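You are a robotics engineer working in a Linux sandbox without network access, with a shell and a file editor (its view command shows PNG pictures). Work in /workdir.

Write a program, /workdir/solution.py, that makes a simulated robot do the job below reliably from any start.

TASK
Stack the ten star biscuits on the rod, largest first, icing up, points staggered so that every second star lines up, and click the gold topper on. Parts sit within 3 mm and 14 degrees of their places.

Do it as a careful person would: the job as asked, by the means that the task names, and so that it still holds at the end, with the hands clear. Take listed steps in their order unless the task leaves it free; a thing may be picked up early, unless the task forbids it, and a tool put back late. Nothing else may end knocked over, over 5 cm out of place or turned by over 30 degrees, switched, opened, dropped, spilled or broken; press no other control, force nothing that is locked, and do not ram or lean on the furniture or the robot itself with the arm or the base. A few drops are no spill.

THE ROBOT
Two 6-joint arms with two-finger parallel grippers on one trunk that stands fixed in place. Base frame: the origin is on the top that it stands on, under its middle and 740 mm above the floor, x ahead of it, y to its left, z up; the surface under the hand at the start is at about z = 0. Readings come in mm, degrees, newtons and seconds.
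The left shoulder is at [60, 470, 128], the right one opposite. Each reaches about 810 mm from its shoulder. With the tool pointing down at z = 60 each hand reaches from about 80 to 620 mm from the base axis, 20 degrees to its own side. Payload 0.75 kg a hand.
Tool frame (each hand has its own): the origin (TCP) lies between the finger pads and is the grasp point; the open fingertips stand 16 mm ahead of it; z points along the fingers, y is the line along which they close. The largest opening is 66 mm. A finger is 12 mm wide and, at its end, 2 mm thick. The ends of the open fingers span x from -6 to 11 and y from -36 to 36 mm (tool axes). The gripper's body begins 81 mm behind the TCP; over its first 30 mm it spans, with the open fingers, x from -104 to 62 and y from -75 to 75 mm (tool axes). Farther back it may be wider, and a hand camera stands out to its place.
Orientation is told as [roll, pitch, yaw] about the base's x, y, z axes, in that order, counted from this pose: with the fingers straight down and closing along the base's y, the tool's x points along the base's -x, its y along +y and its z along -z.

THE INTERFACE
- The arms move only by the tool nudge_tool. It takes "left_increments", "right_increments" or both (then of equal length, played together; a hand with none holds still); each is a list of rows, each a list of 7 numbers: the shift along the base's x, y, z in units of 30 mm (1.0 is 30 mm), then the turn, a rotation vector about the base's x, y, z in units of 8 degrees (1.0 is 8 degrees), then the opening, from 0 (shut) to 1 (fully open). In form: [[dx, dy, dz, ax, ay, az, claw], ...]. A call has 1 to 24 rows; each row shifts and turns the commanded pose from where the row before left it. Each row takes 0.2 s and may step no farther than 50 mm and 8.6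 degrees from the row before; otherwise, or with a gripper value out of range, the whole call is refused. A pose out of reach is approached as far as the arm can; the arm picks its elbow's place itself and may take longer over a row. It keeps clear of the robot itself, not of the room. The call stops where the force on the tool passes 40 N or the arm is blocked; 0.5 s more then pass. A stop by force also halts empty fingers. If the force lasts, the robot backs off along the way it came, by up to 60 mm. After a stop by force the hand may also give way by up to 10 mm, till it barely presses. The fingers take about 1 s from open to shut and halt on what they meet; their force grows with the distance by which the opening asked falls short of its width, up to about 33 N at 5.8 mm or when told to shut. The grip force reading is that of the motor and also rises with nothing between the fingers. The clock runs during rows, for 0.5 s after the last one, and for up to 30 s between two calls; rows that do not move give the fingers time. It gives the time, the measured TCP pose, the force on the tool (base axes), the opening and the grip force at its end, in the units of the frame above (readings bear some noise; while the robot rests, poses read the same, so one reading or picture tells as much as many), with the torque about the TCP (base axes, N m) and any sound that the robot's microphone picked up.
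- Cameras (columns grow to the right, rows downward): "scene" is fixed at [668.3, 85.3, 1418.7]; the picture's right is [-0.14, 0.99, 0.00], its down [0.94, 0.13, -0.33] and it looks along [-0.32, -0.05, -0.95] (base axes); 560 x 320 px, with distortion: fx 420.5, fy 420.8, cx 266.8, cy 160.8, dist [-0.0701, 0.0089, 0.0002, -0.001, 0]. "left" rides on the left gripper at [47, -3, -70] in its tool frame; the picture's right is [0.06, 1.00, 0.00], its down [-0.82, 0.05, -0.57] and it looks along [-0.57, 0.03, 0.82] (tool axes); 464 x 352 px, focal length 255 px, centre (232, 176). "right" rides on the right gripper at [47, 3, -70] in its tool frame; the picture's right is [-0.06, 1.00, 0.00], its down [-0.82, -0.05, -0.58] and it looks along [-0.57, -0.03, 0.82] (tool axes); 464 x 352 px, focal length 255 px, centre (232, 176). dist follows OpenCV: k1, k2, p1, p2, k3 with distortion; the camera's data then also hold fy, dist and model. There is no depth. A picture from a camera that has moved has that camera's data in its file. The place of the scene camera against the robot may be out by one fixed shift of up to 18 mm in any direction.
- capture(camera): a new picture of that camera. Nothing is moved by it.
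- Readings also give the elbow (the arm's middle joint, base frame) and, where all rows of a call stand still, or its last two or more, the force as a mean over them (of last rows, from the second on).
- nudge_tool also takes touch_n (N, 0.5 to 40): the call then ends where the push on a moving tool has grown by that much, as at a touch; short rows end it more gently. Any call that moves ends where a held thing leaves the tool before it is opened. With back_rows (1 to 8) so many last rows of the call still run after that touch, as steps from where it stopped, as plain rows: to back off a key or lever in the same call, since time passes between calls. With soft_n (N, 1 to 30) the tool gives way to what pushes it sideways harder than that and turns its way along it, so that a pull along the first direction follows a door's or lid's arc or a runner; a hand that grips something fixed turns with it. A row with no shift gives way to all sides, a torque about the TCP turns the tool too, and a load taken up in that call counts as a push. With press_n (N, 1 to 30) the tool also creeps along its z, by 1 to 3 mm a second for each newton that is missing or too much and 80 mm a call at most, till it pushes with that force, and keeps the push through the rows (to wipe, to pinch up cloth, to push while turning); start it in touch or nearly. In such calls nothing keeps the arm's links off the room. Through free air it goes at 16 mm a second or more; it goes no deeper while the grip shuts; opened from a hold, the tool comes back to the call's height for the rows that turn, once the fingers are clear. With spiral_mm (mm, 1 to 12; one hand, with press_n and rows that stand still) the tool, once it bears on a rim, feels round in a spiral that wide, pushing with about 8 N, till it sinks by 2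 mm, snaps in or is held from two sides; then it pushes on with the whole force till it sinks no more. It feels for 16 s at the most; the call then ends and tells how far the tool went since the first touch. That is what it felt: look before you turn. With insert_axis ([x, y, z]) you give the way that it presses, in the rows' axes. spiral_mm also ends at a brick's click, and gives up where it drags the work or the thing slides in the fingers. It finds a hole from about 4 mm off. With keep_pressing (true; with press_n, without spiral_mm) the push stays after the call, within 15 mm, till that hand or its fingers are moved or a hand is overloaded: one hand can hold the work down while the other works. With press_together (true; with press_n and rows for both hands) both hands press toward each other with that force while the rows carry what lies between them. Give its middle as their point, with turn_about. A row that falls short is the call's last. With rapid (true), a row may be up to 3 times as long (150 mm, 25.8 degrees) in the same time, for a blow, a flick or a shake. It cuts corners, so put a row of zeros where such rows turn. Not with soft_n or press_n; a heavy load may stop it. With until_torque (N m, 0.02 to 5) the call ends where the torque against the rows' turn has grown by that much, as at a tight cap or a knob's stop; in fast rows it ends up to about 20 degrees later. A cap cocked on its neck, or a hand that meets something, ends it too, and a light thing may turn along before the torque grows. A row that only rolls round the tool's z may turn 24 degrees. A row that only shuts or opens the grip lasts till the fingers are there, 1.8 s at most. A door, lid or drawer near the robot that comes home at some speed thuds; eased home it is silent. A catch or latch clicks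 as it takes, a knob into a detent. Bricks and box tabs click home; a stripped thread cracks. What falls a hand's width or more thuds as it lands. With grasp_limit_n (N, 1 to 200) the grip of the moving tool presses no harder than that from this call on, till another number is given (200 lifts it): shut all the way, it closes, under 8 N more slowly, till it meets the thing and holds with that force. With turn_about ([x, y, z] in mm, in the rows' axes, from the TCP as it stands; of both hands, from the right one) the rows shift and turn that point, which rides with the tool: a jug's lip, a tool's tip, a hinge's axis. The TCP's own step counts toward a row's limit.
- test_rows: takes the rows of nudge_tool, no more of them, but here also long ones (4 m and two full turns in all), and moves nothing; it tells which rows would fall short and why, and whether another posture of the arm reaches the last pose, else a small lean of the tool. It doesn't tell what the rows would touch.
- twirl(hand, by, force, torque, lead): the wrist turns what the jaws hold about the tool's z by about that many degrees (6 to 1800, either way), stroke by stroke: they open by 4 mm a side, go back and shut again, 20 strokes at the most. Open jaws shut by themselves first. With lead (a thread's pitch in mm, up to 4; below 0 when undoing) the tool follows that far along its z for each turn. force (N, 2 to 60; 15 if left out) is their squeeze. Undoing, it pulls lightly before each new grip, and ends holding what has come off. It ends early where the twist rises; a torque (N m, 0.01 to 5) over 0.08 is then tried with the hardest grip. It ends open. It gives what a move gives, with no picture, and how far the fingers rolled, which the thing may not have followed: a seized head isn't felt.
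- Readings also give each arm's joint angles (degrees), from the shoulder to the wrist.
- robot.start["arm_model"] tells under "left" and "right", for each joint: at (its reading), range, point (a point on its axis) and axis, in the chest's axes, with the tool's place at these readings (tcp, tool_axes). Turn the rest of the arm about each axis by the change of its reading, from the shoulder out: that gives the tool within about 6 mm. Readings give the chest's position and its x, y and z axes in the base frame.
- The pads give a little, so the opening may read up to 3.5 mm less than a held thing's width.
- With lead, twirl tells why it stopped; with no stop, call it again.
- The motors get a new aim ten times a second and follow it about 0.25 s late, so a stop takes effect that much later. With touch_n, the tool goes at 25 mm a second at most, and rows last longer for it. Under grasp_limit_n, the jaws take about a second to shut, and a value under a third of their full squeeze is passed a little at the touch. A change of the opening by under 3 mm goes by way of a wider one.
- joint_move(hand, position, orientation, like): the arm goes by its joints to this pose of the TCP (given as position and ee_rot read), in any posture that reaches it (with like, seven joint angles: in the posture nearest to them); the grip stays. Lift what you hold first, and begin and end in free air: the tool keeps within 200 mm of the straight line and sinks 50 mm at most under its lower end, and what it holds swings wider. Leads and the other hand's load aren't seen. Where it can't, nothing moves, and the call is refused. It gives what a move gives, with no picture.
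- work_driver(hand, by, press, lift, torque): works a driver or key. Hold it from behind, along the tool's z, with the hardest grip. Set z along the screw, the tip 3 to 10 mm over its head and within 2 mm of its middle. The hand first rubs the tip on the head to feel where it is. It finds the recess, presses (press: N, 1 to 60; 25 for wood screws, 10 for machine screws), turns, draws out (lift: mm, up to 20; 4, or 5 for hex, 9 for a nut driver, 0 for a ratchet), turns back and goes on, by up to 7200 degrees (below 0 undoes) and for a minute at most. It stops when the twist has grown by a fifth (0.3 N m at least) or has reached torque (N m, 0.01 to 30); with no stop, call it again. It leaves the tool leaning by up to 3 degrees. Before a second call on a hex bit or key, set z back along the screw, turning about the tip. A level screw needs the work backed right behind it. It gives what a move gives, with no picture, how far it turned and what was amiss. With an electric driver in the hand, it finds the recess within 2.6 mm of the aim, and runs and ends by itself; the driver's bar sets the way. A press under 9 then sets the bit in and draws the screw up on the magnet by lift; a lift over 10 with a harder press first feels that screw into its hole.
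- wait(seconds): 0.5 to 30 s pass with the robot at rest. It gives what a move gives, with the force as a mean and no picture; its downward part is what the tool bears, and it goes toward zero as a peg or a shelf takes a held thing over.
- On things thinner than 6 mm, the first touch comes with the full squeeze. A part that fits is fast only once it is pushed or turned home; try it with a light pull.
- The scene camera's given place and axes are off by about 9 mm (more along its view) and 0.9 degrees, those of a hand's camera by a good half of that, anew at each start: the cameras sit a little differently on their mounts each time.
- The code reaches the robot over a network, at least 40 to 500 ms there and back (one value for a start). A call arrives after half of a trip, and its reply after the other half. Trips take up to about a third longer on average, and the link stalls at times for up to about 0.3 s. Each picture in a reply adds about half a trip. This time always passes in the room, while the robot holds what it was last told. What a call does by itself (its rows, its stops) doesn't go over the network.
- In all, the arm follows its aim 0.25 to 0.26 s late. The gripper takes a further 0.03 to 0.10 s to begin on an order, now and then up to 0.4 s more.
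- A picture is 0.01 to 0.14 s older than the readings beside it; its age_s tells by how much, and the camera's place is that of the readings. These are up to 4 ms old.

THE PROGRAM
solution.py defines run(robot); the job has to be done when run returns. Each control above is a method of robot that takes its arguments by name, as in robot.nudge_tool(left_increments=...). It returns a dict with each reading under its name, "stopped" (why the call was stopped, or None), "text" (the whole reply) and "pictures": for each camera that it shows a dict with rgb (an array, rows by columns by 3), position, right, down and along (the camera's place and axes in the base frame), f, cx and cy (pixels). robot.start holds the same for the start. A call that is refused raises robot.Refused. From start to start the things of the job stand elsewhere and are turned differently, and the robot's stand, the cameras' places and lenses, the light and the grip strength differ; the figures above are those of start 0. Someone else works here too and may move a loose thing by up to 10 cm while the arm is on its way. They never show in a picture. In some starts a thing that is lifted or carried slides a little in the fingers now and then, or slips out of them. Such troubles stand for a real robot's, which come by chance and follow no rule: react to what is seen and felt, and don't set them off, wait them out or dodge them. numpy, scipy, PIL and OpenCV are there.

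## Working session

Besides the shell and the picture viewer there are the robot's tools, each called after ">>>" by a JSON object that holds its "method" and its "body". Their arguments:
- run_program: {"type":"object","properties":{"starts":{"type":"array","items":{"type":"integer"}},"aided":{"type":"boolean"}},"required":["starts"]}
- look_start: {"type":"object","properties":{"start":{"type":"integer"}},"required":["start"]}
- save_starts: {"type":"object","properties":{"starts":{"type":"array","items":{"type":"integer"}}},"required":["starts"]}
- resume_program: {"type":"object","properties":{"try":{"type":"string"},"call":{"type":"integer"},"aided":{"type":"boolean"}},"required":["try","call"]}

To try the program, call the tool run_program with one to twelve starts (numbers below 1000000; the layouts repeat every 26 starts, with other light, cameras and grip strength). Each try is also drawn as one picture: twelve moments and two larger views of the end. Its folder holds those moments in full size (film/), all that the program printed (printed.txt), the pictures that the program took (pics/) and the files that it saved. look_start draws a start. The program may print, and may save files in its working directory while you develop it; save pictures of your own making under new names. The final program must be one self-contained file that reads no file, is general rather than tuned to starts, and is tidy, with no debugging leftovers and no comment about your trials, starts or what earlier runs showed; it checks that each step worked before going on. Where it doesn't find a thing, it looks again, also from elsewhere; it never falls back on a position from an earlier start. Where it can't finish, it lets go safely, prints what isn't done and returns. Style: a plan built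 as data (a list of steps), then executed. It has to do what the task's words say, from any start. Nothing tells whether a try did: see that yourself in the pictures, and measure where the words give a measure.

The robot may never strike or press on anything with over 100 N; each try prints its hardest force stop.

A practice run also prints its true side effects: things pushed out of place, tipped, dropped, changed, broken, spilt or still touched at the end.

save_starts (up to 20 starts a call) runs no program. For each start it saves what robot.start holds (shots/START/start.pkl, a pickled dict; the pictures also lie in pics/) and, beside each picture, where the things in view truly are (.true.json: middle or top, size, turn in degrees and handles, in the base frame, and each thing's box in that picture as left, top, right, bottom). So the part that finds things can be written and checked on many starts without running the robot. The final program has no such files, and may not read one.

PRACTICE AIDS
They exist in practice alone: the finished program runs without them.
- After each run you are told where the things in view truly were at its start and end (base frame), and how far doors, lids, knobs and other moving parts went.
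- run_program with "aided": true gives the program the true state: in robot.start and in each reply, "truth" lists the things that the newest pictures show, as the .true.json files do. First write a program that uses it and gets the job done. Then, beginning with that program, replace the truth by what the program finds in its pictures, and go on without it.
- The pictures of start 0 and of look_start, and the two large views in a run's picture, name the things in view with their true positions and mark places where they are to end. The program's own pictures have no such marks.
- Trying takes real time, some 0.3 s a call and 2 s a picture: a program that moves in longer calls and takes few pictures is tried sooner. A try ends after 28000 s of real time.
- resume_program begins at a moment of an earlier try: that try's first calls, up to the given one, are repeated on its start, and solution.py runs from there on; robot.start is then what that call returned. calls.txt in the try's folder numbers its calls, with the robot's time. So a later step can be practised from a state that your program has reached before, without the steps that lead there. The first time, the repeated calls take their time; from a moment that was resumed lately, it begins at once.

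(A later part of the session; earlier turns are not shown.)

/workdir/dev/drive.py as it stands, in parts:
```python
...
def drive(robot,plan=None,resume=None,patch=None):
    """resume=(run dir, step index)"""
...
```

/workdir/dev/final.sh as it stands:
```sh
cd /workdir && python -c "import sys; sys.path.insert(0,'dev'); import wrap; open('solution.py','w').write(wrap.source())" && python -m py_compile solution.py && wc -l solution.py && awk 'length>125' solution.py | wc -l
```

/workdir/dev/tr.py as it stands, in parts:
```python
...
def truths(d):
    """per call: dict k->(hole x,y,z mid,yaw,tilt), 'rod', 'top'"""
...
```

View /workdir/runs/056_start108/film.png

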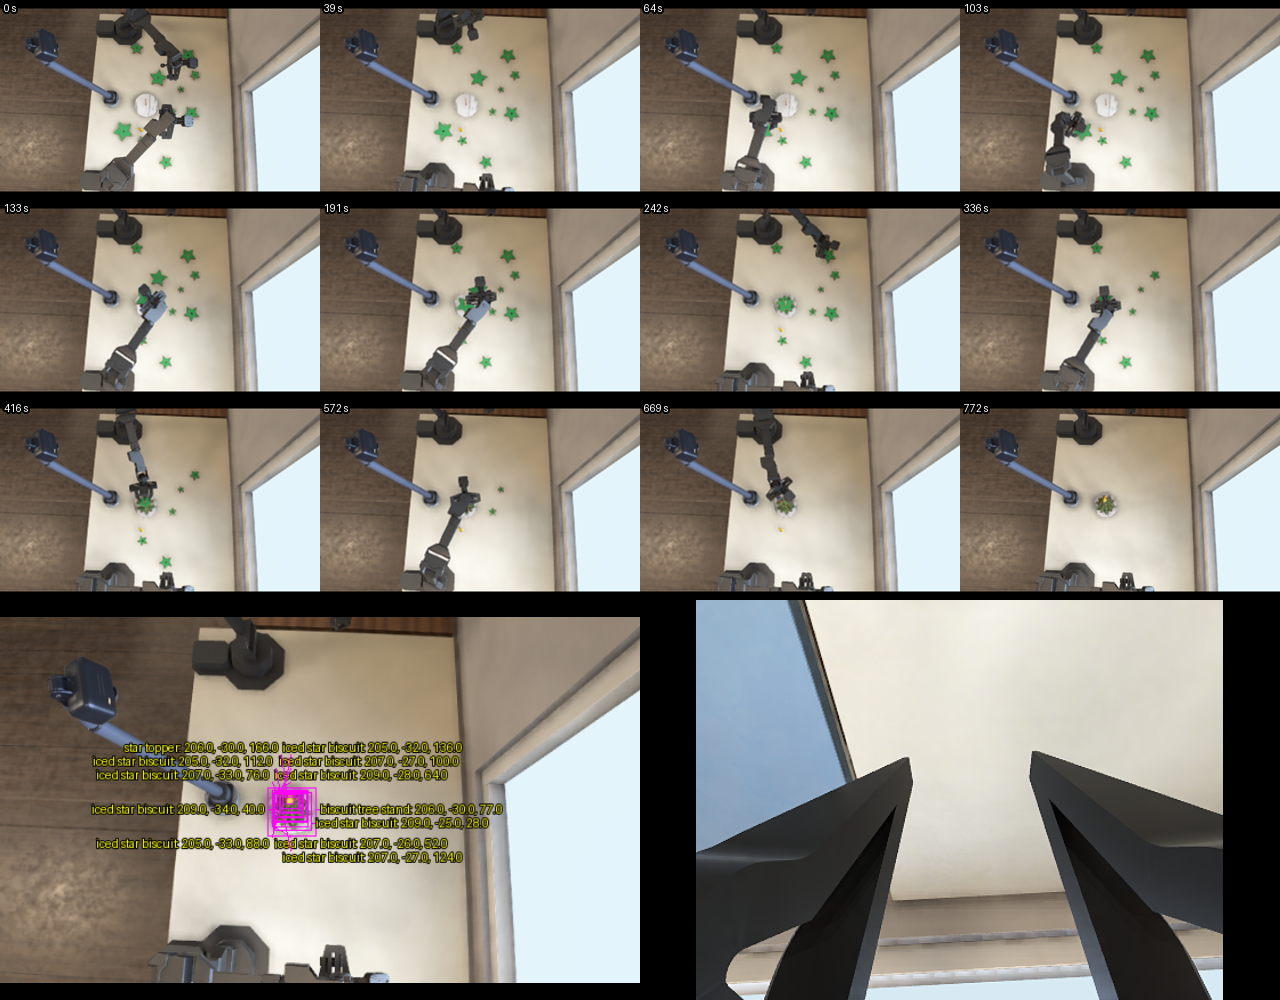

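```bash
cd /workdir && cat dev/sheet.py | head -20; awk '$2>540 && $2<720 && /capture/ {printf "%s:%s ", $1,$2}' runs/056_start108/calls.txt; echo; ls runs/056_start108/pics/*.png | xargs -n1 basename | awk -F_ '$1>370 && $1<510' | tr '\n' ' '
```

```text
import sys,cv2,numpy as np,glob,os
# usage: sheet.py out cols scale files...
out,cols,sc=sys.argv[1],int(sys.argv[2]),float(sys.argv[3]); ims=[]
for f in sys.argv[4:]:
    im=cv2.imread(f); im=cv2.resize(im,(int(464*sc),int(352*sc)),interpolation=cv2.INTER_CUBIC if sc>1 else cv2.INTER_AREA)
    cv2.putText(im,os.path.basename(f)[:-4],(5,im.shape[0]-6),0,0.5,(0,255,255),1); ims.append(im)
while len(ims)%cols: ims.append(ims[0]*0)
cv2.imwrite(out,np.vstack([np.hstack(ims[i:i+cols]) for i in range(0,len(ims),cols)]))
382:543.7 384:545.7 391:555.7 393:560.9 395:564.0 397:566.5 401:571.2 403:572.5 405:573.9 407:575.8 409:578.2 414:586.3 417:595.1 419:596.8 426:606.5 428:611.0 430:614.1 432:616.7 439:625.0 441:626.4 443:628.5 448:635.0 450:639.7 452:641.6 460:652.6 462:657.5 464:660.6 466:663.0 475:674.5 477:675.9 478:676.1 481:678.6 490:688.7 492:690.2 494:691.8 496:693.5 501:701.3 504:711.4 506:713.7 
372_right.png 374_right.png 376_right.png 378_right.png 383_right.png 388_left.png 390_left.png 396_left.png 398_left.png 400_left.png 402_left.png 411_left.png 413_left.png 415_left.png 417_left.png 422_left.png 427_right.png 429_right.png 436_right.png 438_right.png 440_right.png 442_right.png 446_right.png 449_right.png 451_right.png 453_right.png 455_right.png 460_right.png 463_left.png 465_left.png 473_left.png 475_left.png 477_left.png 479_left.png 486_left.png 488_left.png 490_left.png 496_left.png 498_left.png 500_left.png 508_left.png 
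```

```bash
cd /workdir/runs/056_start108/pics && python /workdir/dev/sheet.py /workdir/tmp/a.png 3 0.9 451_right.png 453_right.png 455_right.png 460_right.png 475_left.png 479_left.png 490_left.png 496_left.png 500_left.png
```

```text
(no output)
```

View /workdir/tmp/a.png

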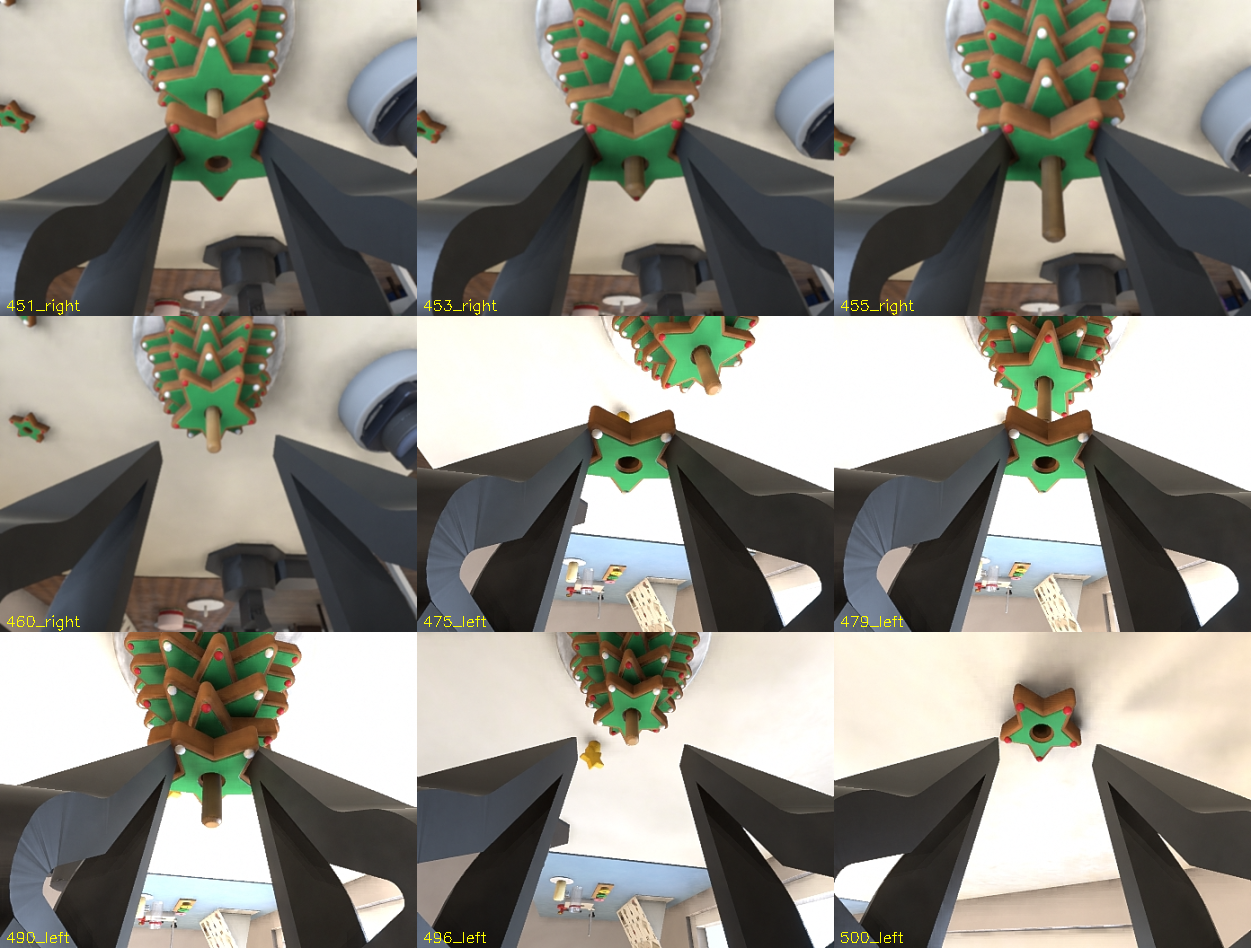

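```bash
cd /workdir && cat > dev/loader.py <<'EOF'
import sys; sys.path.insert(0,'/workdir/dev'); import drive
def run(robot): drive.drive(robot)
EOF
cp dev/loader.py solution.py; cat dev/lt.py; cat tmp/rec.py
```

```text
"""log with truth: lt.py RUN from to part"""
import sys; sys.path.insert(0,'/workdir/dev')
from tr import *
d=glob.glob(f'/workdir/runs/{sys.argv[1]}')[0]; a,b=int(sys.argv[2]),int(sys.argv[3]); k=sys.argv[4]; k=int(k) if k.isdigit() else k
T=truths(d); done=-1
first=int(re.match(r'\[(\d+)',open(d+'/log.txt').readline()).group(1))
for l in open(d+'/log.txt'):
    if l[0]!='[': continue
    n=int(l[1:l.index(']')])
    if a<=n<=b:
        s=re.sub(r' +',' ',l.rstrip()).replace('[ ','[').replace(' ]',']').replace(' locate','').replace('the topper','T')[:125]
        if 'locate' in l and n!=done:
            done=n; s+=' || '+' '.join('%g'%round(x,1) for x in T[n-first].get(k,[]))+' | '+' '.join('%g'%x for x in T[n-first].get('rod',[]))
        print(s)
"""short story of the troubles of a run"""
import sys; sys.path.insert(0,'/workdir/dev')
from tr import *
for d in sorted(glob.glob(f'runs/{sys.argv[1]}*')):
    T=truths(d); print(d); k=0; last=None; cnt=0
    for l in open(d+'/log.txt'):
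        if l[0]!='[': continue
        n=int(l[1:l.index(']')])
        if '=== step' in l: k=int(l.split('[')[-1][:-2]) if 'stack' in l else 'top'
        if any(w in l for w in ('TROUBLE','SHOVED','BUG','DROP')) or ('stray' in l and 'None' not in l):
            key=l.split(']',1)[1][:14]; cnt=cnt+1 if key==last else 0; last=key
            if cnt<2: print('   ',re.sub(' +',' ',l[:100].strip().replace('array','').replace('TROUBLE ','').replace('[ ','['))[:70],'|',*next((T[i][k][[0,1,2,4]].round().astype(int) for i in range(n,min(n+12,len(T))) if k in T[i]),''))
```

>>> {"method": "run_program", "body": {"starts": [108,114,115,116,117,118,119,120,121,122], "aided": true}}

```text
start 108: the program ran to its end; ended at 767 s after 532 calls; force stops 0; side effects: none; picture: runs/057_start108/film.png
truly, at the start (base frame, mm): biscuit tree stand middle [210.0, -28.0, 77.0], turned -8.0 degrees; iced star biscuit middle [83.0, -193.0, 6.0], turned 173.0 degrees; iced star biscuit middle [280.0, 143.0, 6.0], turned -152.0 degrees; iced star biscuit middle [460.0, 311.0, 6.0], turned 34.0 degrees; iced star biscuit middle [486.0, -70.0, 6.0], turned -110.0 degrees; iced star biscuit middle [134.0, 346.0, 6.0], turned 2.0 degrees; iced star biscuit middle [333.0, -356.0, 6.0], turned 98.0 degrees; iced star biscuit middle [504.0, 179.0, 6.0], turned 28.0 degrees; iced star biscuit middle [196.0, -241.0, 6.0], turned 170.0 degrees; iced star biscuit middle [368.0, -58.0, 6.0], turned 4.0 degrees; iced star biscuit middle [417.0, 77.0, 6.0], turned 159.0 degrees; star topper middle [187.0, -176.0, 23.0], turned 154.0 degrees
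truly, at the end (base frame, mm): biscuit tree stand middle [208.0, -26.0, 77.0], turned -8.0 degrees; iced star biscuit middle [211.0, -21.0, 28.0], turned -33.0 degrees; iced star biscuit middle [211.0, -30.0, 40.0], turned -142.0 degrees; iced star biscuit middle [210.0, -22.0, 52.0], turned -33.0 degrees; iced star biscuit middle [212.0, -24.0, 64.0], turned -69.0 degrees; iced star biscuit middle [208.0, -29.0, 76.0], turned -177.0 degrees; iced star biscuit middle [206.0, -28.0, 88.0], turned 147.0 degrees; iced star biscuit middle [210.0, -23.0, 100.0], turned -33.0 degrees; iced star biscuit middle [207.0, -28.0, 112.0], turned 147.0 degrees; iced star biscuit middle [209.0, -23.0, 124.0], turned -33.0 degrees; iced star biscuit middle [207.0, -27.0, 136.0], turned 145.0 degrees; star topper middle [208.0, -26.0, 166.0], turned 75.0 degrees

start 114: the program ran to its end; ended at 742 s after 477 calls; force stops 0; side effects: none; picture: runs/057_start114/film.png
truly, at the start (base frame, mm): biscuit tree stand middle [264.0, -29.0, 77.0], turned -92.0 degrees; iced star biscuit middle [53.0, -279.0, 6.0], turned 133.0 degrees; iced star biscuit middle [182.0, 195.0, 6.0], turned -71.0 degrees; iced star biscuit middle [417.0, 314.0, 6.0], turned -8.0 degrees; iced star biscuit middle [470.0, -211.0, 6.0], turned 51.0 degrees; iced star biscuit middle [224.0, 342.0, 6.0], turned 174.0 degrees; iced star biscuit middle [550.0, -20.0, 6.0], turned -14.0 degrees; iced star biscuit middle [396.0, -34.0, 6.0], turned 83.0 degrees; iced star biscuit middle [376.0, -326.0, 6.0], turned 14.0 degrees; iced star biscuit middle [378.0, 99.0, 6.0], turned -58.0 degrees; iced star biscuit middle [279.0, -170.0, 6.0], turned -81.0 degrees; star topper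 middle [248.0, -230.0, 23.0], turned 115.0 degrees
truly, at the end (base frame, mm): biscuit tree stand middle [263.0, -31.0, 77.0], turned -92.0 degrees; iced star biscuit middle [268.0, -32.0, 28.0], turned -89.0 degrees; iced star biscuit middle [267.0, -35.0, 40.0], turned -125.0 degrees; iced star biscuit middle [267.0, -31.0, 52.0], turned -89.0 degrees; iced star biscuit middle [259.0, -31.0, 64.0], turned 91.0 degrees; iced star biscuit middle [267.0, -31.0, 76.0], turned -89.0 degrees; iced star biscuit middle [266.0, -29.0, 88.0], turned -53.0 degrees; iced star biscuit middle [261.0, -33.0, 100.0], turned 127.0 degrees; iced star biscuit middle [262.0, -28.0, 112.0], turned 19.0 degrees; iced star biscuit middle [266.0, -31.0, 124.0], turned -89.0 degrees; iced star biscuit middle [264.0, -33.0, 136.0], turned -124.0 degrees; star topper middle [263.0, -31.0, 166.0], turned 60.0 degrees

start 115: the program ran to its end; ended at 735 s after 483 calls; force stops 0; side effects: none; picture: runs/057_start115/film.png
truly, at the start (base frame, mm): biscuit tree stand middle [260.0, 40.0, 77.0], turned -25.0 degrees; iced star biscuit middle [311.0, -359.0, 6.0], turned 0.0 degrees; iced star biscuit middle [252.0, 220.0, 6.0], turned 22.0 degrees; iced star biscuit middle [403.0, 435.0, 6.0], turned 42.0 degrees; iced star biscuit middle [530.0, -73.0, 6.0], turned 85.0 degrees; iced star biscuit middle [488.0, 212.0, 6.0], turned 82.0 degrees; iced star biscuit middle [281.0, -198.0, 6.0], turned 126.0 degrees; iced star biscuit middle [469.0, 92.0, 6.0], turned -36.0 degrees; iced star biscuit middle [69.0, -147.0, 6.0], turned 102.0 degrees; iced star biscuit middle [392.0, 204.0, 6.0], turned -115.0 degrees; iced star biscuit middle [456.0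, -269.0, 6.0], turned 121.0 degrees; star topper middle [572.0, 205.0, 23.0], turned -10.0 degrees; star disc middle [370.0, -862.0, 21.0], turned -90.0 degrees; chilled dough roll middle [200.0, -825.0, 39.0], turned -90.0 degrees; dough coaster middle [200.0, -825.0, 3.0], turned -90.0 degrees; disc rest middle [370.0, -940.0, 9.0], turned -90.0 degrees
truly, at the end (base frame, mm): biscuit tree stand middle [259.0, 38.0, 77.0], turned -25.0 degrees; iced star biscuit middle [258.0, 43.0, 28.0], turned 13.0 degrees; iced star biscuit middle [261.0, 43.0, 40.0], turned -23.0 degrees; iced star biscuit middle [264.0, 41.0, 52.0], turned -59.0 degrees; iced star biscuit middle [256.0, 37.0, 64.0], turned 119.0 degrees; iced star biscuit middle [256.0, 39.0, 76.0], turned 84.0 degrees; iced star biscuit middle [256.0, 37.0, 88.0], turned 120.0 degrees; iced star biscuit middle [262.0, 40.0, 100.0], turned -59.0 degrees; iced star biscuit middle [257.0, 37.0, 112.0], turned 121.0 degrees; iced star biscuit middle [261.0, 37.0, 124.0], turned -131.0 degrees; iced star biscuit middle [260.0, 37.0, 136.0], turned -167.0 degrees; star topper middle [259.0, 38.0, 166.0], turned -59.0 degrees
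110 star 2 is not where it was

start 116: the program ran to its end; ended at 721 s after 511 calls; force stops 0; side effects: none; picture: runs/057_start116/film.png
truly, at the start (base frame, mm): biscuit tree stand middle [196.0, -40.0, 77.0], turned -96.0 degrees; iced star biscuit middle [108.0, -319.0, 6.0], turned -19.0 degrees; iced star biscuit middle [189.0, 143.0, 6.0], turned 100.0 degrees; iced star biscuit middle [367.0, 387.0, 6.0], turned -167.0 degrees; iced star biscuit middle [288.0, -203.0, 6.0], turned 77.0 degrees; iced star biscuit middle [189.0, 354.0, 6.0], turned -172.0 degrees; iced star biscuit middle [292.0, -375.0, 6.0], turned -143.0 degrees; iced star biscuit middle [431.0, 28.0, 6.0], turned -148.0 degrees; iced star biscuit middle [348.0, -83.0, 6.0], turned 62.0 degrees; iced star biscuit middle [461.0, 230.0, 6.0], turned 27.0 degrees; iced star biscuit middle [434.0, -116.0, 6.0], turned -130.0 degrees; star topper middle [85.0, 157.0, 23.0], turned -125.0 degrees
truly, at the end (base frame, mm): biscuit tree stand middle [196.0, -40.0, 77.0], turned -96.0 degrees; iced star biscuit middle [191.0, -41.0, 28.0], turned 99.0 degrees; iced star biscuit middle [192.0, -43.0, 40.0], turned 134.0 degrees; iced star biscuit middle [195.0, -44.0, 52.0], turned 170.0 degrees; iced star biscuit middle [198.0, -43.0, 64.0], turned -154.0 degrees; iced star biscuit middle [199.0, -41.0, 76.0], turned -117.0 degrees; iced star biscuit middle [196.0, -36.0, 88.0], turned -8.0 degrees; iced star biscuit middle [195.0, -42.0, 100.0], turned 172.0 degrees; iced star biscuit middle [193.0, -38.0, 112.0], turned 64.0 degrees; iced star biscuit middle [198.0, -37.0, 124.0], turned -46.0 degrees; iced star biscuit middle [197.0, -39.0, 136.0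], turned -82.0 degrees; star topper middle [196.0, -40.0, 166.0], turned -75.0 degrees
201 star 4 is not where it was

start 117: the program ran to its end; ended at 694 s after 518 calls; force stops 0; side effects: none; picture: runs/057_start117/film.png
truly, at the start (base frame, mm): biscuit tree stand middle [238.0, -64.0, 77.0], turned -73.0 degrees; iced star biscuit middle [275.0, -454.0, 6.0], turned -82.0 degrees; iced star biscuit middle [294.0, 147.0, 6.0], turned -38.0 degrees; iced star biscuit middle [513.0, 254.0, 6.0], turned 142.0 degrees; iced star biscuit middle [395.0, -173.0, 6.0], turned -74.0 degrees; iced star biscuit middle [430.0, 106.0, 6.0], turned -90.0 degrees; iced star biscuit middle [132.0, -249.0, 6.0], turned -155.0 degrees; iced star biscuit middle [603.0, -101.0, 6.0], turned -142.0 degrees; iced star biscuit middle [420.0, -285.0, 6.0], turned -175.0 degrees; iced star biscuit middle [229.0, 292.0, 6.0], turned 162.0 degrees; iced star biscuit middle [421.0, 21.0, 6.0], turned -44.0 degrees; star topper middle [380.0, 354.0, 23.0], turned 101.0 degrees
truly, at the end (base frame, mm): biscuit tree stand middle [237.0, -65.0, 77.0], turned -73.0 degrees; iced star biscuit middle [233.0, -65.0, 28.0], turned 88.0 degrees; iced star biscuit middle [240.0, -61.0, 40.0], turned -20.0 degrees; iced star biscuit middle [236.0, -69.0, 52.0], turned 160.0 degrees; iced star biscuit middle [238.0, -62.0, 64.0], turned -20.0 degrees; iced star biscuit middle [240.0, -68.0, 76.0], turned -127.0 degrees; iced star biscuit middle [239.0, -62.0, 88.0], turned -19.0 degrees; iced star biscuit middle [240.0, -67.0, 100.0], turned -128.0 degrees; iced star biscuit middle [238.0, -68.0, 112.0], turned -162.0 degrees; iced star biscuit middle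 [235.0, -65.0, 124.0], turned 88.0 degrees; iced star biscuit middle [238.0, -63.0, 136.0], turned -19.0 degrees; star topper middle [237.0, -65.0, 166.0], turned 105.0 degrees; separator plate middle [180.0, 800.0, 24.0], turned -90.0 degrees

start 118: the program ran to its end; ended at 647 s after 465 calls; force stops 0; side effects: none; picture: runs/057_start118/film.png
truly, at the start (base frame, mm): biscuit tree stand middle [268.0, -31.0, 77.0], turned 8.0 degrees; iced star biscuit middle [309.0, -296.0, 6.0], turned 97.0 degrees; iced star biscuit middle [239.0, 168.0, 6.0], turned 101.0 degrees; iced star biscuit middle [407.0, 214.0, 6.0], turned -154.0 degrees; iced star biscuit middle [149.0, -201.0, 6.0], turned 102.0 degrees; iced star biscuit middle [141.0, 303.0, 6.0], turned -173.0 degrees; iced star biscuit middle [460.0, -390.0, 6.0], turned -10.0 degrees; iced star biscuit middle [519.0, 21.0, 6.0], turned 127.0 degrees; iced star biscuit middle [517.0, -148.0, 6.0], turned -65.0 degrees; iced star biscuit middle [293.0, 392.0, 6.0], turned 20.0 degrees; iced star biscuit middle [618.0, 58.0, 6.0], turned -83.0 degrees; star topper middle [108.0, 196.0, 23.0], turned 109.0 degrees
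truly, at the end (base frame, mm): biscuit tree stand middle [267.0, -32.0, 77.0], turned 8.0 degrees; iced star biscuit middle [262.0, -34.0, 28.0], turned 110.0 degrees; iced star biscuit middle [264.0, -36.0, 40.0], turned 143.0 degrees; iced star biscuit middle [267.0, -37.0, 52.0], turned -179.0 degrees; iced star biscuit middle [265.0, -36.0, 64.0], turned 145.0 degrees; iced star biscuit middle [265.0, -29.0, 76.0], turned 36.0 degrees; iced star biscuit middle [264.0, -31.0, 88.0], turned 71.0 degrees; iced star biscuit middle [265.0, -33.0, 100.0], turned 107.0 degrees; iced star biscuit middle [268.0, -29.0, 112.0], turned -1.0 degrees; iced star biscuit middle [266.0, -30.0, 124.0], turned 36.0 degrees; iced star biscuit middle [269.0, -31.0, 136.0], turned -67.0 degrees; star topper middle [267.0, -32.0, 166.0], turned 120.0 degrees; separator plate middle [180.0, 800.0, 24.0], turned -90.0 degrees

start 119: the program ran to its end; ended at 766 s after 501 calls; force stops 0; side effects: none; picture: runs/057_start119/film.png
truly, at the start (base frame, mm): biscuit tree stand middle [286.0, 33.0, 77.0], turned 101.0 degrees; iced star biscuit middle [156.0, -303.0, 6.0], turned -60.0 degrees; iced star biscuit middle [280.0, 251.0, 6.0], turned 7.0 degrees; iced star biscuit middle [481.0, 360.0, 6.0], turned -158.0 degrees; iced star biscuit middle [527.0, -83.0, 6.0], turned -173.0 degrees; iced star biscuit middle [221.0, 494.0, 6.0], turned 11.0 degrees; iced star biscuit middle [324.0, -170.0, 6.0], turned 3.0 degrees; iced star biscuit middle [601.0, 157.0, 6.0], turned 103.0 degrees; iced star biscuit middle [422.0, -250.0, 6.0], turned -56.0 degrees; iced star biscuit middle [419.0, 162.0, 6.0], turned -53.0 degrees; iced star biscuit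 middle [496.0, 63.0, 6.0], turned 149.0 degrees; star topper middle [71.0, 188.0, 23.0], turned -91.0 degrees
truly, at the end (base frame, mm): biscuit tree stand middle [289.0, 32.0, 77.0], turned 96.0 degrees; iced star biscuit middle [286.0, 27.0, 28.0], turned 154.0 degrees; iced star biscuit middle [285.0, 36.0, 40.0], turned 49.0 degrees; iced star biscuit middle [288.0, 28.0, 52.0], turned 156.0 degrees; iced star biscuit middle [290.0, 28.0, 64.0], turned -168.0 degrees; iced star biscuit middle [285.0, 33.0, 76.0], turned 84.0 degrees; iced star biscuit middle [286.0, 35.0, 88.0], turned 48.0 degrees; iced star biscuit middle [286.0, 32.0, 100.0], turned 84.0 degrees; iced star biscuit middle [290.0, 34.0, 112.0], turned -24.0 degrees; iced star biscuit middle [291.0, 33.0, 124.0], turned -60.0 degrees; iced star biscuit middle [288.0, 31.0, 136.0], turned 120.0 degrees; star topper middle [289.0, 32.0, 166.0], turned -60.0 degrees; chilled dough roll middle [200.0, -825.0, 39.0], turned -90.0 degrees

start 120: the program ran to its end; ended at 761 s after 481 calls; force stops 0; side effects: none; picture: runs/057_start120/film.png
truly, at the start (base frame, mm): biscuit tree stand middle [290.0, -25.0, 77.0], turned -94.0 degrees; iced star biscuit middle [254.0, -463.0, 6.0], turned 96.0 degrees; iced star biscuit middle [107.0, 146.0, 6.0], turned 92.0 degrees; iced star biscuit middle [373.0, 383.0, 6.0], turned 166.0 degrees; iced star biscuit middle [405.0, -217.0, 6.0], turned -85.0 degrees; iced star biscuit middle [597.0, 140.0, 6.0], turned -125.0 degrees; iced star biscuit middle [255.0, -274.0, 6.0], turned -137.0 degrees; iced star biscuit middle [416.0, 112.0, 6.0], turned -126.0 degrees; iced star biscuit middle [146.0, -257.0,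 6.0], turned 60.0 degrees; iced star biscuit middle [417.0, -20.0, 6.0], turned -59.0 degrees; iced star biscuit middle [512.0, -265.0, 6.0], turned 119.0 degrees; star topper middle [303.0, 163.0, 23.0], turned 82.0 degrees
truly, at the end (base frame, mm): biscuit tree stand middle [289.0, -27.0, 77.0], turned -94.0 degrees; iced star biscuit middle [283.0, -26.0, 28.0], turned 86.0 degrees; iced star biscuit middle [285.0, -23.0, 40.0], turned 50.0 degrees; iced star biscuit middle [293.0, -30.0, 52.0], turned -129.0 degrees; iced star biscuit middle [291.0, -22.0, 64.0], turned -22.0 degrees; iced star biscuit middle [292.0, -29.0, 76.0], turned -130.0 degrees; iced star biscuit middle [290.0, -30.0, 88.0], turned -166.0 degrees; iced star biscuit middle [291.0, -29.0, 100.0], turned -130.0 degrees; iced star biscuit middle [290.0, -29.0, 112.0], turned -166.0 degrees; iced star biscuit middle [291.0, -28.0, 124.0], turned -130.0 degrees; iced star biscuit middle [289.0, -28.0, 136.0], turned -165.0 degrees; star topper middle [289.0, -27.0, 166.0], turned 120.0 degrees; separator plate middle [180.0, 800.0, 24.0], turned -90.0 degrees
142 star 3 is not where it was

start 121: the program ran to its end; ended at 783 s after 529 calls; force stops 0; side effects: none; picture: runs/057_start121/film.png
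truly, at the start (base frame, mm): biscuit tree stand middle [257.0, -20.0, 77.0], turned -89.0 degrees; iced star biscuit middle [242.0, -345.0, 6.0], turned 162.0 degrees; iced star biscuit middle [78.0, 125.0, 6.0], turned 160.0 degrees; iced star biscuit middle [340.0, 285.0, 6.0], turned 1.0 degrees; iced star biscuit middle [497.0, -157.0, 6.0], turned 169.0 degrees; iced star biscuit middle [291.0, 137.0, 6.0], turned -30.0 degrees; iced star biscuit middle [266.0, -216.0, 6.0], turned 89.0 degrees; iced star biscuit middle [515.0, -12.0, 6.0], turned 138.0 degrees; iced star biscuit middle [486.0, -430.0, 6.0], turned 134.0 degrees; iced star biscuit middle [411.0, 42.0, 6.0], turned -90.0 degrees; iced star biscuit middle [389.0, -26.0, 6.0], turned -132.0 degrees; star topper middle [103.0, -45.0, 23.0], turned -117.0 degrees
truly, at the end (base frame, mm): biscuit tree stand middle [258.0, -19.0, 77.0], turned -89.0 degrees; iced star biscuit middle [252.0, -20.0, 28.0], turned 99.0 degrees; iced star biscuit middle [255.0, -23.0, 40.0], turned 135.0 degrees; iced star biscuit middle [262.0, -21.0, 52.0], turned -116.0 degrees; iced star biscuit middle [260.0, -23.0, 64.0], turned -152.0 degrees; iced star biscuit middle [260.0, -17.0, 76.0], turned -44.0 degrees; iced star biscuit middle [255.0, -21.0, 88.0], turned 136.0 degrees; iced star biscuit middle [254.0, -20.0, 100.0], turned 100.0 degrees; iced star biscuit middle [258.0, -21.0, 112.0], turned -152.0 degrees; iced star biscuit middle [259.0, -20.0, 124.0], turned -116.0 degrees; iced star biscuit middle [258.0, -21.0, 136.0], turned -153.0 degrees; star topper middle [258.0, -19.0, 166.0], turned -76.0 degrees
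57 star 1 is not where it was

start 122: the program ran to its end; ended at 730 s after 520 calls; force stops 0; side effects: none; picture: runs/057_start122/film.png
truly, at the start (base frame, mm): biscuit tree stand middle [261.0, -4.0, 77.0], turned -91.0 degrees; iced star biscuit middle [57.0, -295.0, 6.0], turned -176.0 degrees; iced star biscuit middle [198.0, 161.0, 6.0], turned -91.0 degrees; iced star biscuit middle [370.0, 377.0, 6.0], turned -86.0 degrees; iced star biscuit middle [296.0, -157.0, 6.0], turned 120.0 degrees; iced star biscuit middle [153.0, 345.0, 6.0], turned -19.0 degrees; iced star biscuit middle [249.0, -354.0, 6.0], turned -108.0 degrees; iced star biscuit middle [510.0, 107.0, 6.0], turned 161.0 degrees; iced star biscuit middle [349.0, -434.0, 6.0], turned 139.0 degrees; iced star biscuit middle [382.0, 153.0, 6.0], turned 13.0 degrees; iced star biscuit middle [405.0, -204.0, 6.0], turned 105.0 degrees; star topper middle [110.0, -54.0, 23.0], turned 179.0 degrees
truly, at the end (base frame, mm): biscuit tree stand middle [258.0, -6.0, 77.0], turned -91.0 degrees; iced star biscuit middle [261.0, -2.0, 28.0], turned -29.0 degrees; iced star biscuit middle [262.0, -4.0, 40.0], turned -67.0 degrees; iced star biscuit middle [263.0, -7.0, 52.0], turned -102.0 degrees; iced star biscuit middle [257.0, -10.0, 64.0], turned 153.0 degrees; iced star biscuit middle [262.0, -6.0, 76.0], turned -95.0 degrees; iced star biscuit middle [261.0, -8.0, 88.0], turned -136.0 degrees; iced star biscuit middle [256.0, -7.0, 100.0], turned 116.0 degrees; iced star biscuit middle [260.0, -9.0, 112.0], turned -136.0 degrees; iced star biscuit middle [259.0, -4.0, 124.0], turned -28.0 degrees; iced star biscuit middle [257.0, -8.0, 136.0], turned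 151.0 degrees; star topper middle [258.0, -6.0, 166.0], turned -121.0 degrees
55 star 1 is not where it was
```

```bash
cd /workdir && bash dev/final.sh >/dev/null; cat dev/tr.py | head -40; cat > tmp/yw.py <<'EOF'
"""jumps of true yaw / place of stacked stars and the stand"""
import sys; sys.path.insert(0,'/workdir/dev')
from tr import *
for d in sorted(glob.glob(f'runs/{sys.argv[1]}*')):
    T=truths(d); last={}; L={}
    for l in open(d+'/log.txt'):
        if l[0]=='[':
            if '=== step' in l: st=l.split('step')[1].strip()
            L.setdefault(int(l[1:l.index(']')]),(st,re.sub(' +',' ',l[:70].strip())))
    print(d)
    for n,t in enumerate(T):
        for k,p in t.items():
            if k in last and k!='top':
                q,m=last[k]
                if k=='rod':
                    if np.hypot(*(p-q)[:2])>2.9: print('   rod',m,n,q,p,L.get(n,[''])[0])
                elif abs(p[2]-22-12*k)<2 and abs(q[2]-22-12*k)<2 and abs((p[3]-q[3]+180)%360-180)>=2.5: print('  ',k,m,n,q[3],p[3],L.get(n,[''])[0])
            last[k]=(p,n)
EOF
timeout 500 python tmp/yw.py 057 | cut -c1-150
```

```text
"""truth helpers for aided runs"""
import sys,re,glob,pickle,numpy as np
sys.path.insert(0,'/workdir/dev'); import wrap
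nums=lambda s:np.array(list(map(float,re.findall(r'-?\d+\.?\d*',s))))
def truths(d):
    """per call: dict k->(hole x,y,z mid,yaw,tilt), 'rod', 'top'"""
    cache=d+'/truths.pkl'
    try: return pickle.load(open(cache,'rb'))
    except FileNotFoundError: pass
    out=[]; f=open(d+'/replies.pkl','rb')
    while True:
        try: name,kw,r=pickle.load(f)
        except EOFError: break
        T={}
        tr=r.get('truth') or []
        if isinstance(tr,dict): tr=tr.get('things',[])
        for t in tr:
            n=t['name']; c=t['centre']
            if n=='iced star biscuit':
                k=int(round((116-max(t['size'][:2]))/8.35)); R=61-4.4*k; a=np.radians(t['yaw']+90)
                T[k]=np.array((c[0]-0.08*R*np.cos(a),c[1]-0.08*R*np.sin(a),c[2],t['yaw']+90,t.get('tilt',0)))
            elif 'stand' in n: T['rod']=np.array((*c,t['yaw'],t.get('tilt',0)))
            elif 'topper' in n: T['top']=np.array((*c,t['yaw'],t.get('tilt',0)))
        out.append(T)
    pickle.dump(out,open(cache,'wb')); return out
if __name__=='__main__':
  for run in sys.argv[1:]:
    for d in sorted(glob.glob(f'/workdir/runs/{run}*')):
        T=truths(d); print(d[14:]); seq=[]; rod=None; last=None
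        for l in open(d+'/log.txt'):
            if l[0]!='[': continue
            n=int(l[1:l.index(']')])
            if 'LINEUP' in l: tip=nums(l[l.index('UP ['):].split(']')[0]); seq=[]; pre=last
            if 'locate' in l:
                g=re.findall(r'\[([^\]]*)\]',l); f=nums(g[1]); h=nums(g[2]); last=(n,f,h)
                if seq and seq[-1][0]==n: seq.pop()
                seq.append(last)
            if 'PROBE' in l:
                o=[]; name=l.split('PROBE')[1].strip(); k='top' if 'topper' in name else int(name.split()[1])-1
                for n,f,h in [pre]+seq:
runs/057_start108
runs/057_start114
runs/057_start115
runs/057_start116
runs/057_start117
runs/057_start118
runs/057_start119
   rod 95 96 [286.  33.  77. 101.   0.] [288.  29.  78.  96.   1.] 1 stack [0]
runs/057_start120
runs/057_start121
runs/057_start122
```

```bash
cd /workdir && sed -i 's/p\[2\]-22-12\*k/p[2]-28-12*k/; s/q\[2\]-22-12\*k/q[2]-28-12*k/' tmp/yw.py && timeout 500 python tmp/yw.py 057 | cut -c1-150; python dev/lt.py 057_start119 88 108 0 | cut -c1-190
```

```text
runs/057_start108
   0 106 107 61.0 57.0 1 stack [0]
runs/057_start114
runs/057_start115
runs/057_start116
runs/057_start117
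   0 101 102 175.0 178.0 1 stack [0]
runs/057_start118
   9 459 460 17.0 23.0 11 crown []
runs/057_start119
   rod 95 96 [286.  33.  77. 101.   0.] [288.  29.  78.  96.   1.] 1 stack [0]
   1 159 160 136.0 139.0 2 stack [1]
runs/057_start120
runs/057_start121
runs/057_start122
   3 289 290 240.0 243.0 5 stack [4]
   4 289 290 -10.0 -6.0 5 stack [4]
[88] glide z=128.2 err [-1.2 -0.3 -0.3 0.2 0.1 -0.1] F [-1.2 -0.2 4.]
[89] star 1 [289.1 35.2 104.6 0.4 -0.5 29.8] 0.88 in hand [16.9 -0.1 -23.9 0.1 1.1 -0.2] w 65.8 || 285 31.5 111 246 1 | 286 33 77 101 0
[90] glide z=108.4 err [-1.1 -0.7 -1.8 0.1 0.4 -0.1] F [-0.4 2.2 4.9]
[91] star 1 [289.5 35. 83.3 0.1 -0.1 30.] 0.95 in hand [17. -0.1 -23.6 0.1 0.5 -0.2] w 65.8 || 285 31.5 90 246 0 | 285 33 77 101 0
[92] glide z=87.5 err [-0.4 -0. 9.6 0.5 -0.7 -0.1] F [-1.3 7. 17.4]
[93] star 1 [290.7 36.4 78.3 5.5 -9.6 29.8] 0.93 in hand [18.3 -0.1 -19. -0.4 -9.9 -0.2] w 65.6 || 285.1 32.4 84 245 11 | 286 33 77 101 0
[94] glide z=100.1 err [-2.1 -0.6 -8.2 -0.5 0.4 -0.] F [-5.9 -12.4 -1.8]
[95] star 1 [289.9 35.3 72.2 2.3 -4.1 30.1] 0.91 in hand [18.6 -0. -16.8 -0. -14.9 -0.] w 65.3 || 285 31.5 79 246 4 | 286 33 77 101 0
[96] glide z=92.4 err [1.6 -4.8 -3.7 -0.2 0.6 -0.5] F [6.8 19.4 -4.8]
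[96] STRAIGHTEN 9.1 (np.float64(29.999999999999996), 0.0)
[97] star 1 [293.7 32. 73.7 11.4 -11.7 30.3] 0.27 in hand [17.6 -0.7 -18.8 4.4 -5.4 0.7] w 65.6 || 288.1 28.4 76 245 10 | 288 29 78 96 1
[97] star 1 [293.2 32.4 69.6 5. -9. 29.4] 0.93 in hand [16.7 -0.1 -22.7 0.1 0.1 -0.1] w 65.6
[98] glide z=92.3 err [-0.3 -4.1 0.1 -0.6 0.2 -0.2] F [-6. -21.1 -0.2]
[99] star 1 [293.4 33.2 69.7 -0.8 -0. 29.8] 0.85 in hand [16.6 -0.2 -22.8 0. 0.3 -0.2] w 65.6 || 289 29.5 77 246 1 | 289 30 77 96 1
[100] glide z=70.3 err [0.9 -2.5 1.9 -0.1 0.1 -0.4] F [1.2 -3.2 8.1]
[101] star 1 [293.6 35.3 49.5 0. 0. 29.6] 0.93 in hand [16.6 -0.1 -22.8 0.1 0.2 -0.1] w 65.6 || 289.1 31.4 56 245 1 | 289 32 77 96 0
[102] glide z=48.3 err [1.1 -2.4 0.6 -0.1 0. -0.3] F [1.6 -3.5 8.5]
[103] star 1 [293.7 35.4 26.1 -0.1 0. 29.7] 0.93 in hand [16.6 -0.1 -22.8 0.1 0.3 -0.1] w 65.6 || 289 32.5 33 246 0 | 289 32 77 96 0
[104] plunge 0.0 err [4.4 -2.3 -0.2 -0.1 0. -0.3] F [-0.2 -3.8 7.3]
[105] grip 66.0 -> 66.4 0.1
[106] glide z=45.1 err [0.7 0.4 1.2 0.7 -0.2 0.2] F [1. -0.4 7.1]
[107] glide z=48.3 err [-2.1 0.6 -3. -0.3 0.3 0.4] F [-3.4 -18.2 3.9]
[108] glide z=58.3 err [-0.1 0.4 -4.1 -0.7 0.2 0.3] F [0.2 -1.7 -10.8]
```

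```bash
cd /workdir && python dev/lt.py 057_start122 283 294 4 | cut -c1-170; echo; python dev/lt.py 057_start118 444 464 top | cut -c1-170
```

```text
[283] glide z=141.9 err [-0.7 0.7 -3. 0.1 0.3 -0.] F [-0.8 -2.8 5.7]
[284] star 5 [256.8 -0.1 119.8 -0.7 0.4 -12.9] 0.49 in hand [8.2 -0.6 -23. -1.1 19. -2.2] w 47.8 || 258.6 -6.3 124 -12 1 | 258 -6 77 -91 0
[284] star 5 [260.4 0.2 109.5 3.6 18. -11.1] 0.26 in hand [8.2 0.2 -33.9 -0.1 37. -0.5] w 47.8
[285] glide z=115.7 err [-3.7 -0.2 -1.6 0.1 0.2 -0.5] F [-2.1 12.6 0.5]
[286] star 5 [256.3 -0.2 95.3 -0.3 0.1 -12.5] 0.51 in hand [7.6 -0.8 -22.5 -1.6 18.8 -3.1] w 47.8 || 258.6 -6.3 100 -11 1 | 258 -6 77 -91 0
[286] star 5 [257.8 0.1 94.8 0.6 0.1 -10.8] 0.54 in hand [8.8 -0.3 -23.4 -0.7 19. -1.4] w 47.8
[287] glide z=92.3 err [-3.7 -0.9 -1.3 -0.2 0.2 -0.5] F [-5.2 -2.3 8.3]
[288] star 5 [261.2 -0.2 71. 1. -0.1 -9.] 0.74 in hand [11.2 0.4 -24.9 -0.4 18.7 -0.4] w 47.8 || 259.6 -6.4 77 -10 2 | 258 -6 77 -91 0
[288] star 5 [261.5 -0.2 70.9 1. -0.1 -9.] 0.76 in hand [11.4 0.4 -25.1 -0.4 18.7 -0.4] w 47.8
[289] plunge 0.0 err [1.8 0.4 1.3 1.1 -0.3 2.2] F [-4.1 3.7 8.1]
[290] grip 61.2 -> 62.0 0.0
[291] glide z=106.5 err [-0.8 2.4 -4.7 0.7 0.2 0.2] F [0. 1.1 -8.3]
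[292] glide z=134.7 err [0.7 0.6 0.3 0.5 -0.2 0.1] F [0.6 -0.3 -8.2]
[293] star 5 [259.9 -0. 70.3 -0. 0.3 -4.5] 0.95 in hand [20.9 -5.9 -75.5 -3.1 19.5 3.7] w 62.0 || 259.5 -5.6 76 -6 0 | 258 -6 77 -91 0
[293] === step 6 stack [5]
[293] choose star 6 right [250.45 -347.11 0. 0. 0. 126.86] lean 18 cost 6.2

[444] T [266.5 -30.6 167.8 -3.6 -1.5 -60.] 0.79 in hand [12.2 -0.1 -40.6 -0.1 -18.6 0.3] w 66.2 || 267 -28 194 120 4 | 267 -32 77 8 0
[445] plunge -5.5 err [-1.7 0.9 1.1 -0.3 -2. 0.] F [-8.3 20.5 -7.3]
[446] centre err [-0.5 0.2 1. -0.4 -2.2 0.] q [67. 35. 45. -0. 93. 7.]
[446] plunge -1.0 err [-0.5 0.2 1. -0.4 -2.2 0.] F [-6.1 16.4 -7.3]
[448] centre err [0.4 -0. -1. -0.3 -2.4 -0.] q [67. 35. 45. -0. 92. 7.]
[449] plunge 2.5 err [-0. 0.1 -3. -0.3 -2.2 -0.] F [0.5 -3.3 6.2]
[450] T [266.9 -32.8 145.2 -2.2 -0.5 -60.] 0.82 in hand [12.4 -0.2 -41.3 -0.4 -18.6 0.3] w 66.2 || 267 -31 172 120 3 | 267 -32 77 8 0
[451] plunge 4.5 err [-0.3 0.3 -7.3 -0.3 -1.6 0.] F [-4. 8.5 -1.3]
[452] T [266.8 -32.6 140.7 -1.8 -0. -60.] 0.80 in hand [12.5 -0.4 -41.6 -0.7 -18.6 0.3] w 66.2 || 267 -31 168 120 2 | 267 -32 77 8 0
[452] PROBE T left True
[453] T [266.8 -32.9 140.5 -2. -0. -60.] 0.80 in hand [12.8 -0.5 -41.7 -0.8 -18.8 0.3] w 66.2 || 267 -31 168 120 2 | 267 -32 77 8 0
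[454] HEARD snap
[454] HEARD snap
[454] plunge 10.5 err [0.1 -0.4 -9.8 -1.1 -1.8 0.] F [-7. 15.4 -3.5]
[455] T [266.4 -32.8 139.5 -1.5 0.5 -60.] 0.82 in hand [12.2 -0.6 -41.6 -0.9 -18.1 0.3] w 66.2 || 267 -31 166 120 2 | 267 -32 77 8 0
[456] plunge 12.2 err [-0.3 -0.4 -9.6 -1.2 -1. 0.] F [1.6 -4.8 13.]
[457] T [266.4 -32.8 139.4 -1.3 0.7 -60.] 0.84 in hand [12.2 -0.7 -41.5 -1. -17.9 0.3] w 66.2 || 267 -32 166 120 1 | 267 -32 77 8 0
[458] plunge 13.8 err [0.1 -0.6 -9.5 -1.3 -1. -0.] F [-6.1 15.3 2.7]
[459] T [266.3 -32.9 139.3 -1.2 0.9 -60.] 0.80 in hand [11.9 -0.7 -41.7 -1.1 -17.5 0.3] w 66.2 || 267 -32 166 120 1 | 267 -32 77 8 0
[460] grip 40.0 -> 40.1 0.1
[461] glide z=198.9 err [-0.2 -0.9 -12.3 -0.1 1.4 0.] F [-9.3 20.7 -8.]
[462] glide z=231.5 err [1.8 -0.6 -5. 0.1 0.6 -0.1] F [-6.3 17. -7.6]
[463] T [266.8 -32.5 140. 0.7 0.4 -59.6] 0.73 in hand [97.5 -3. -126. 1.9 10.5 -90.] w 66.2 || 267 -32 166 120 0 | 267 -32 77 8 0
[463] === step 12 withdraw []
```

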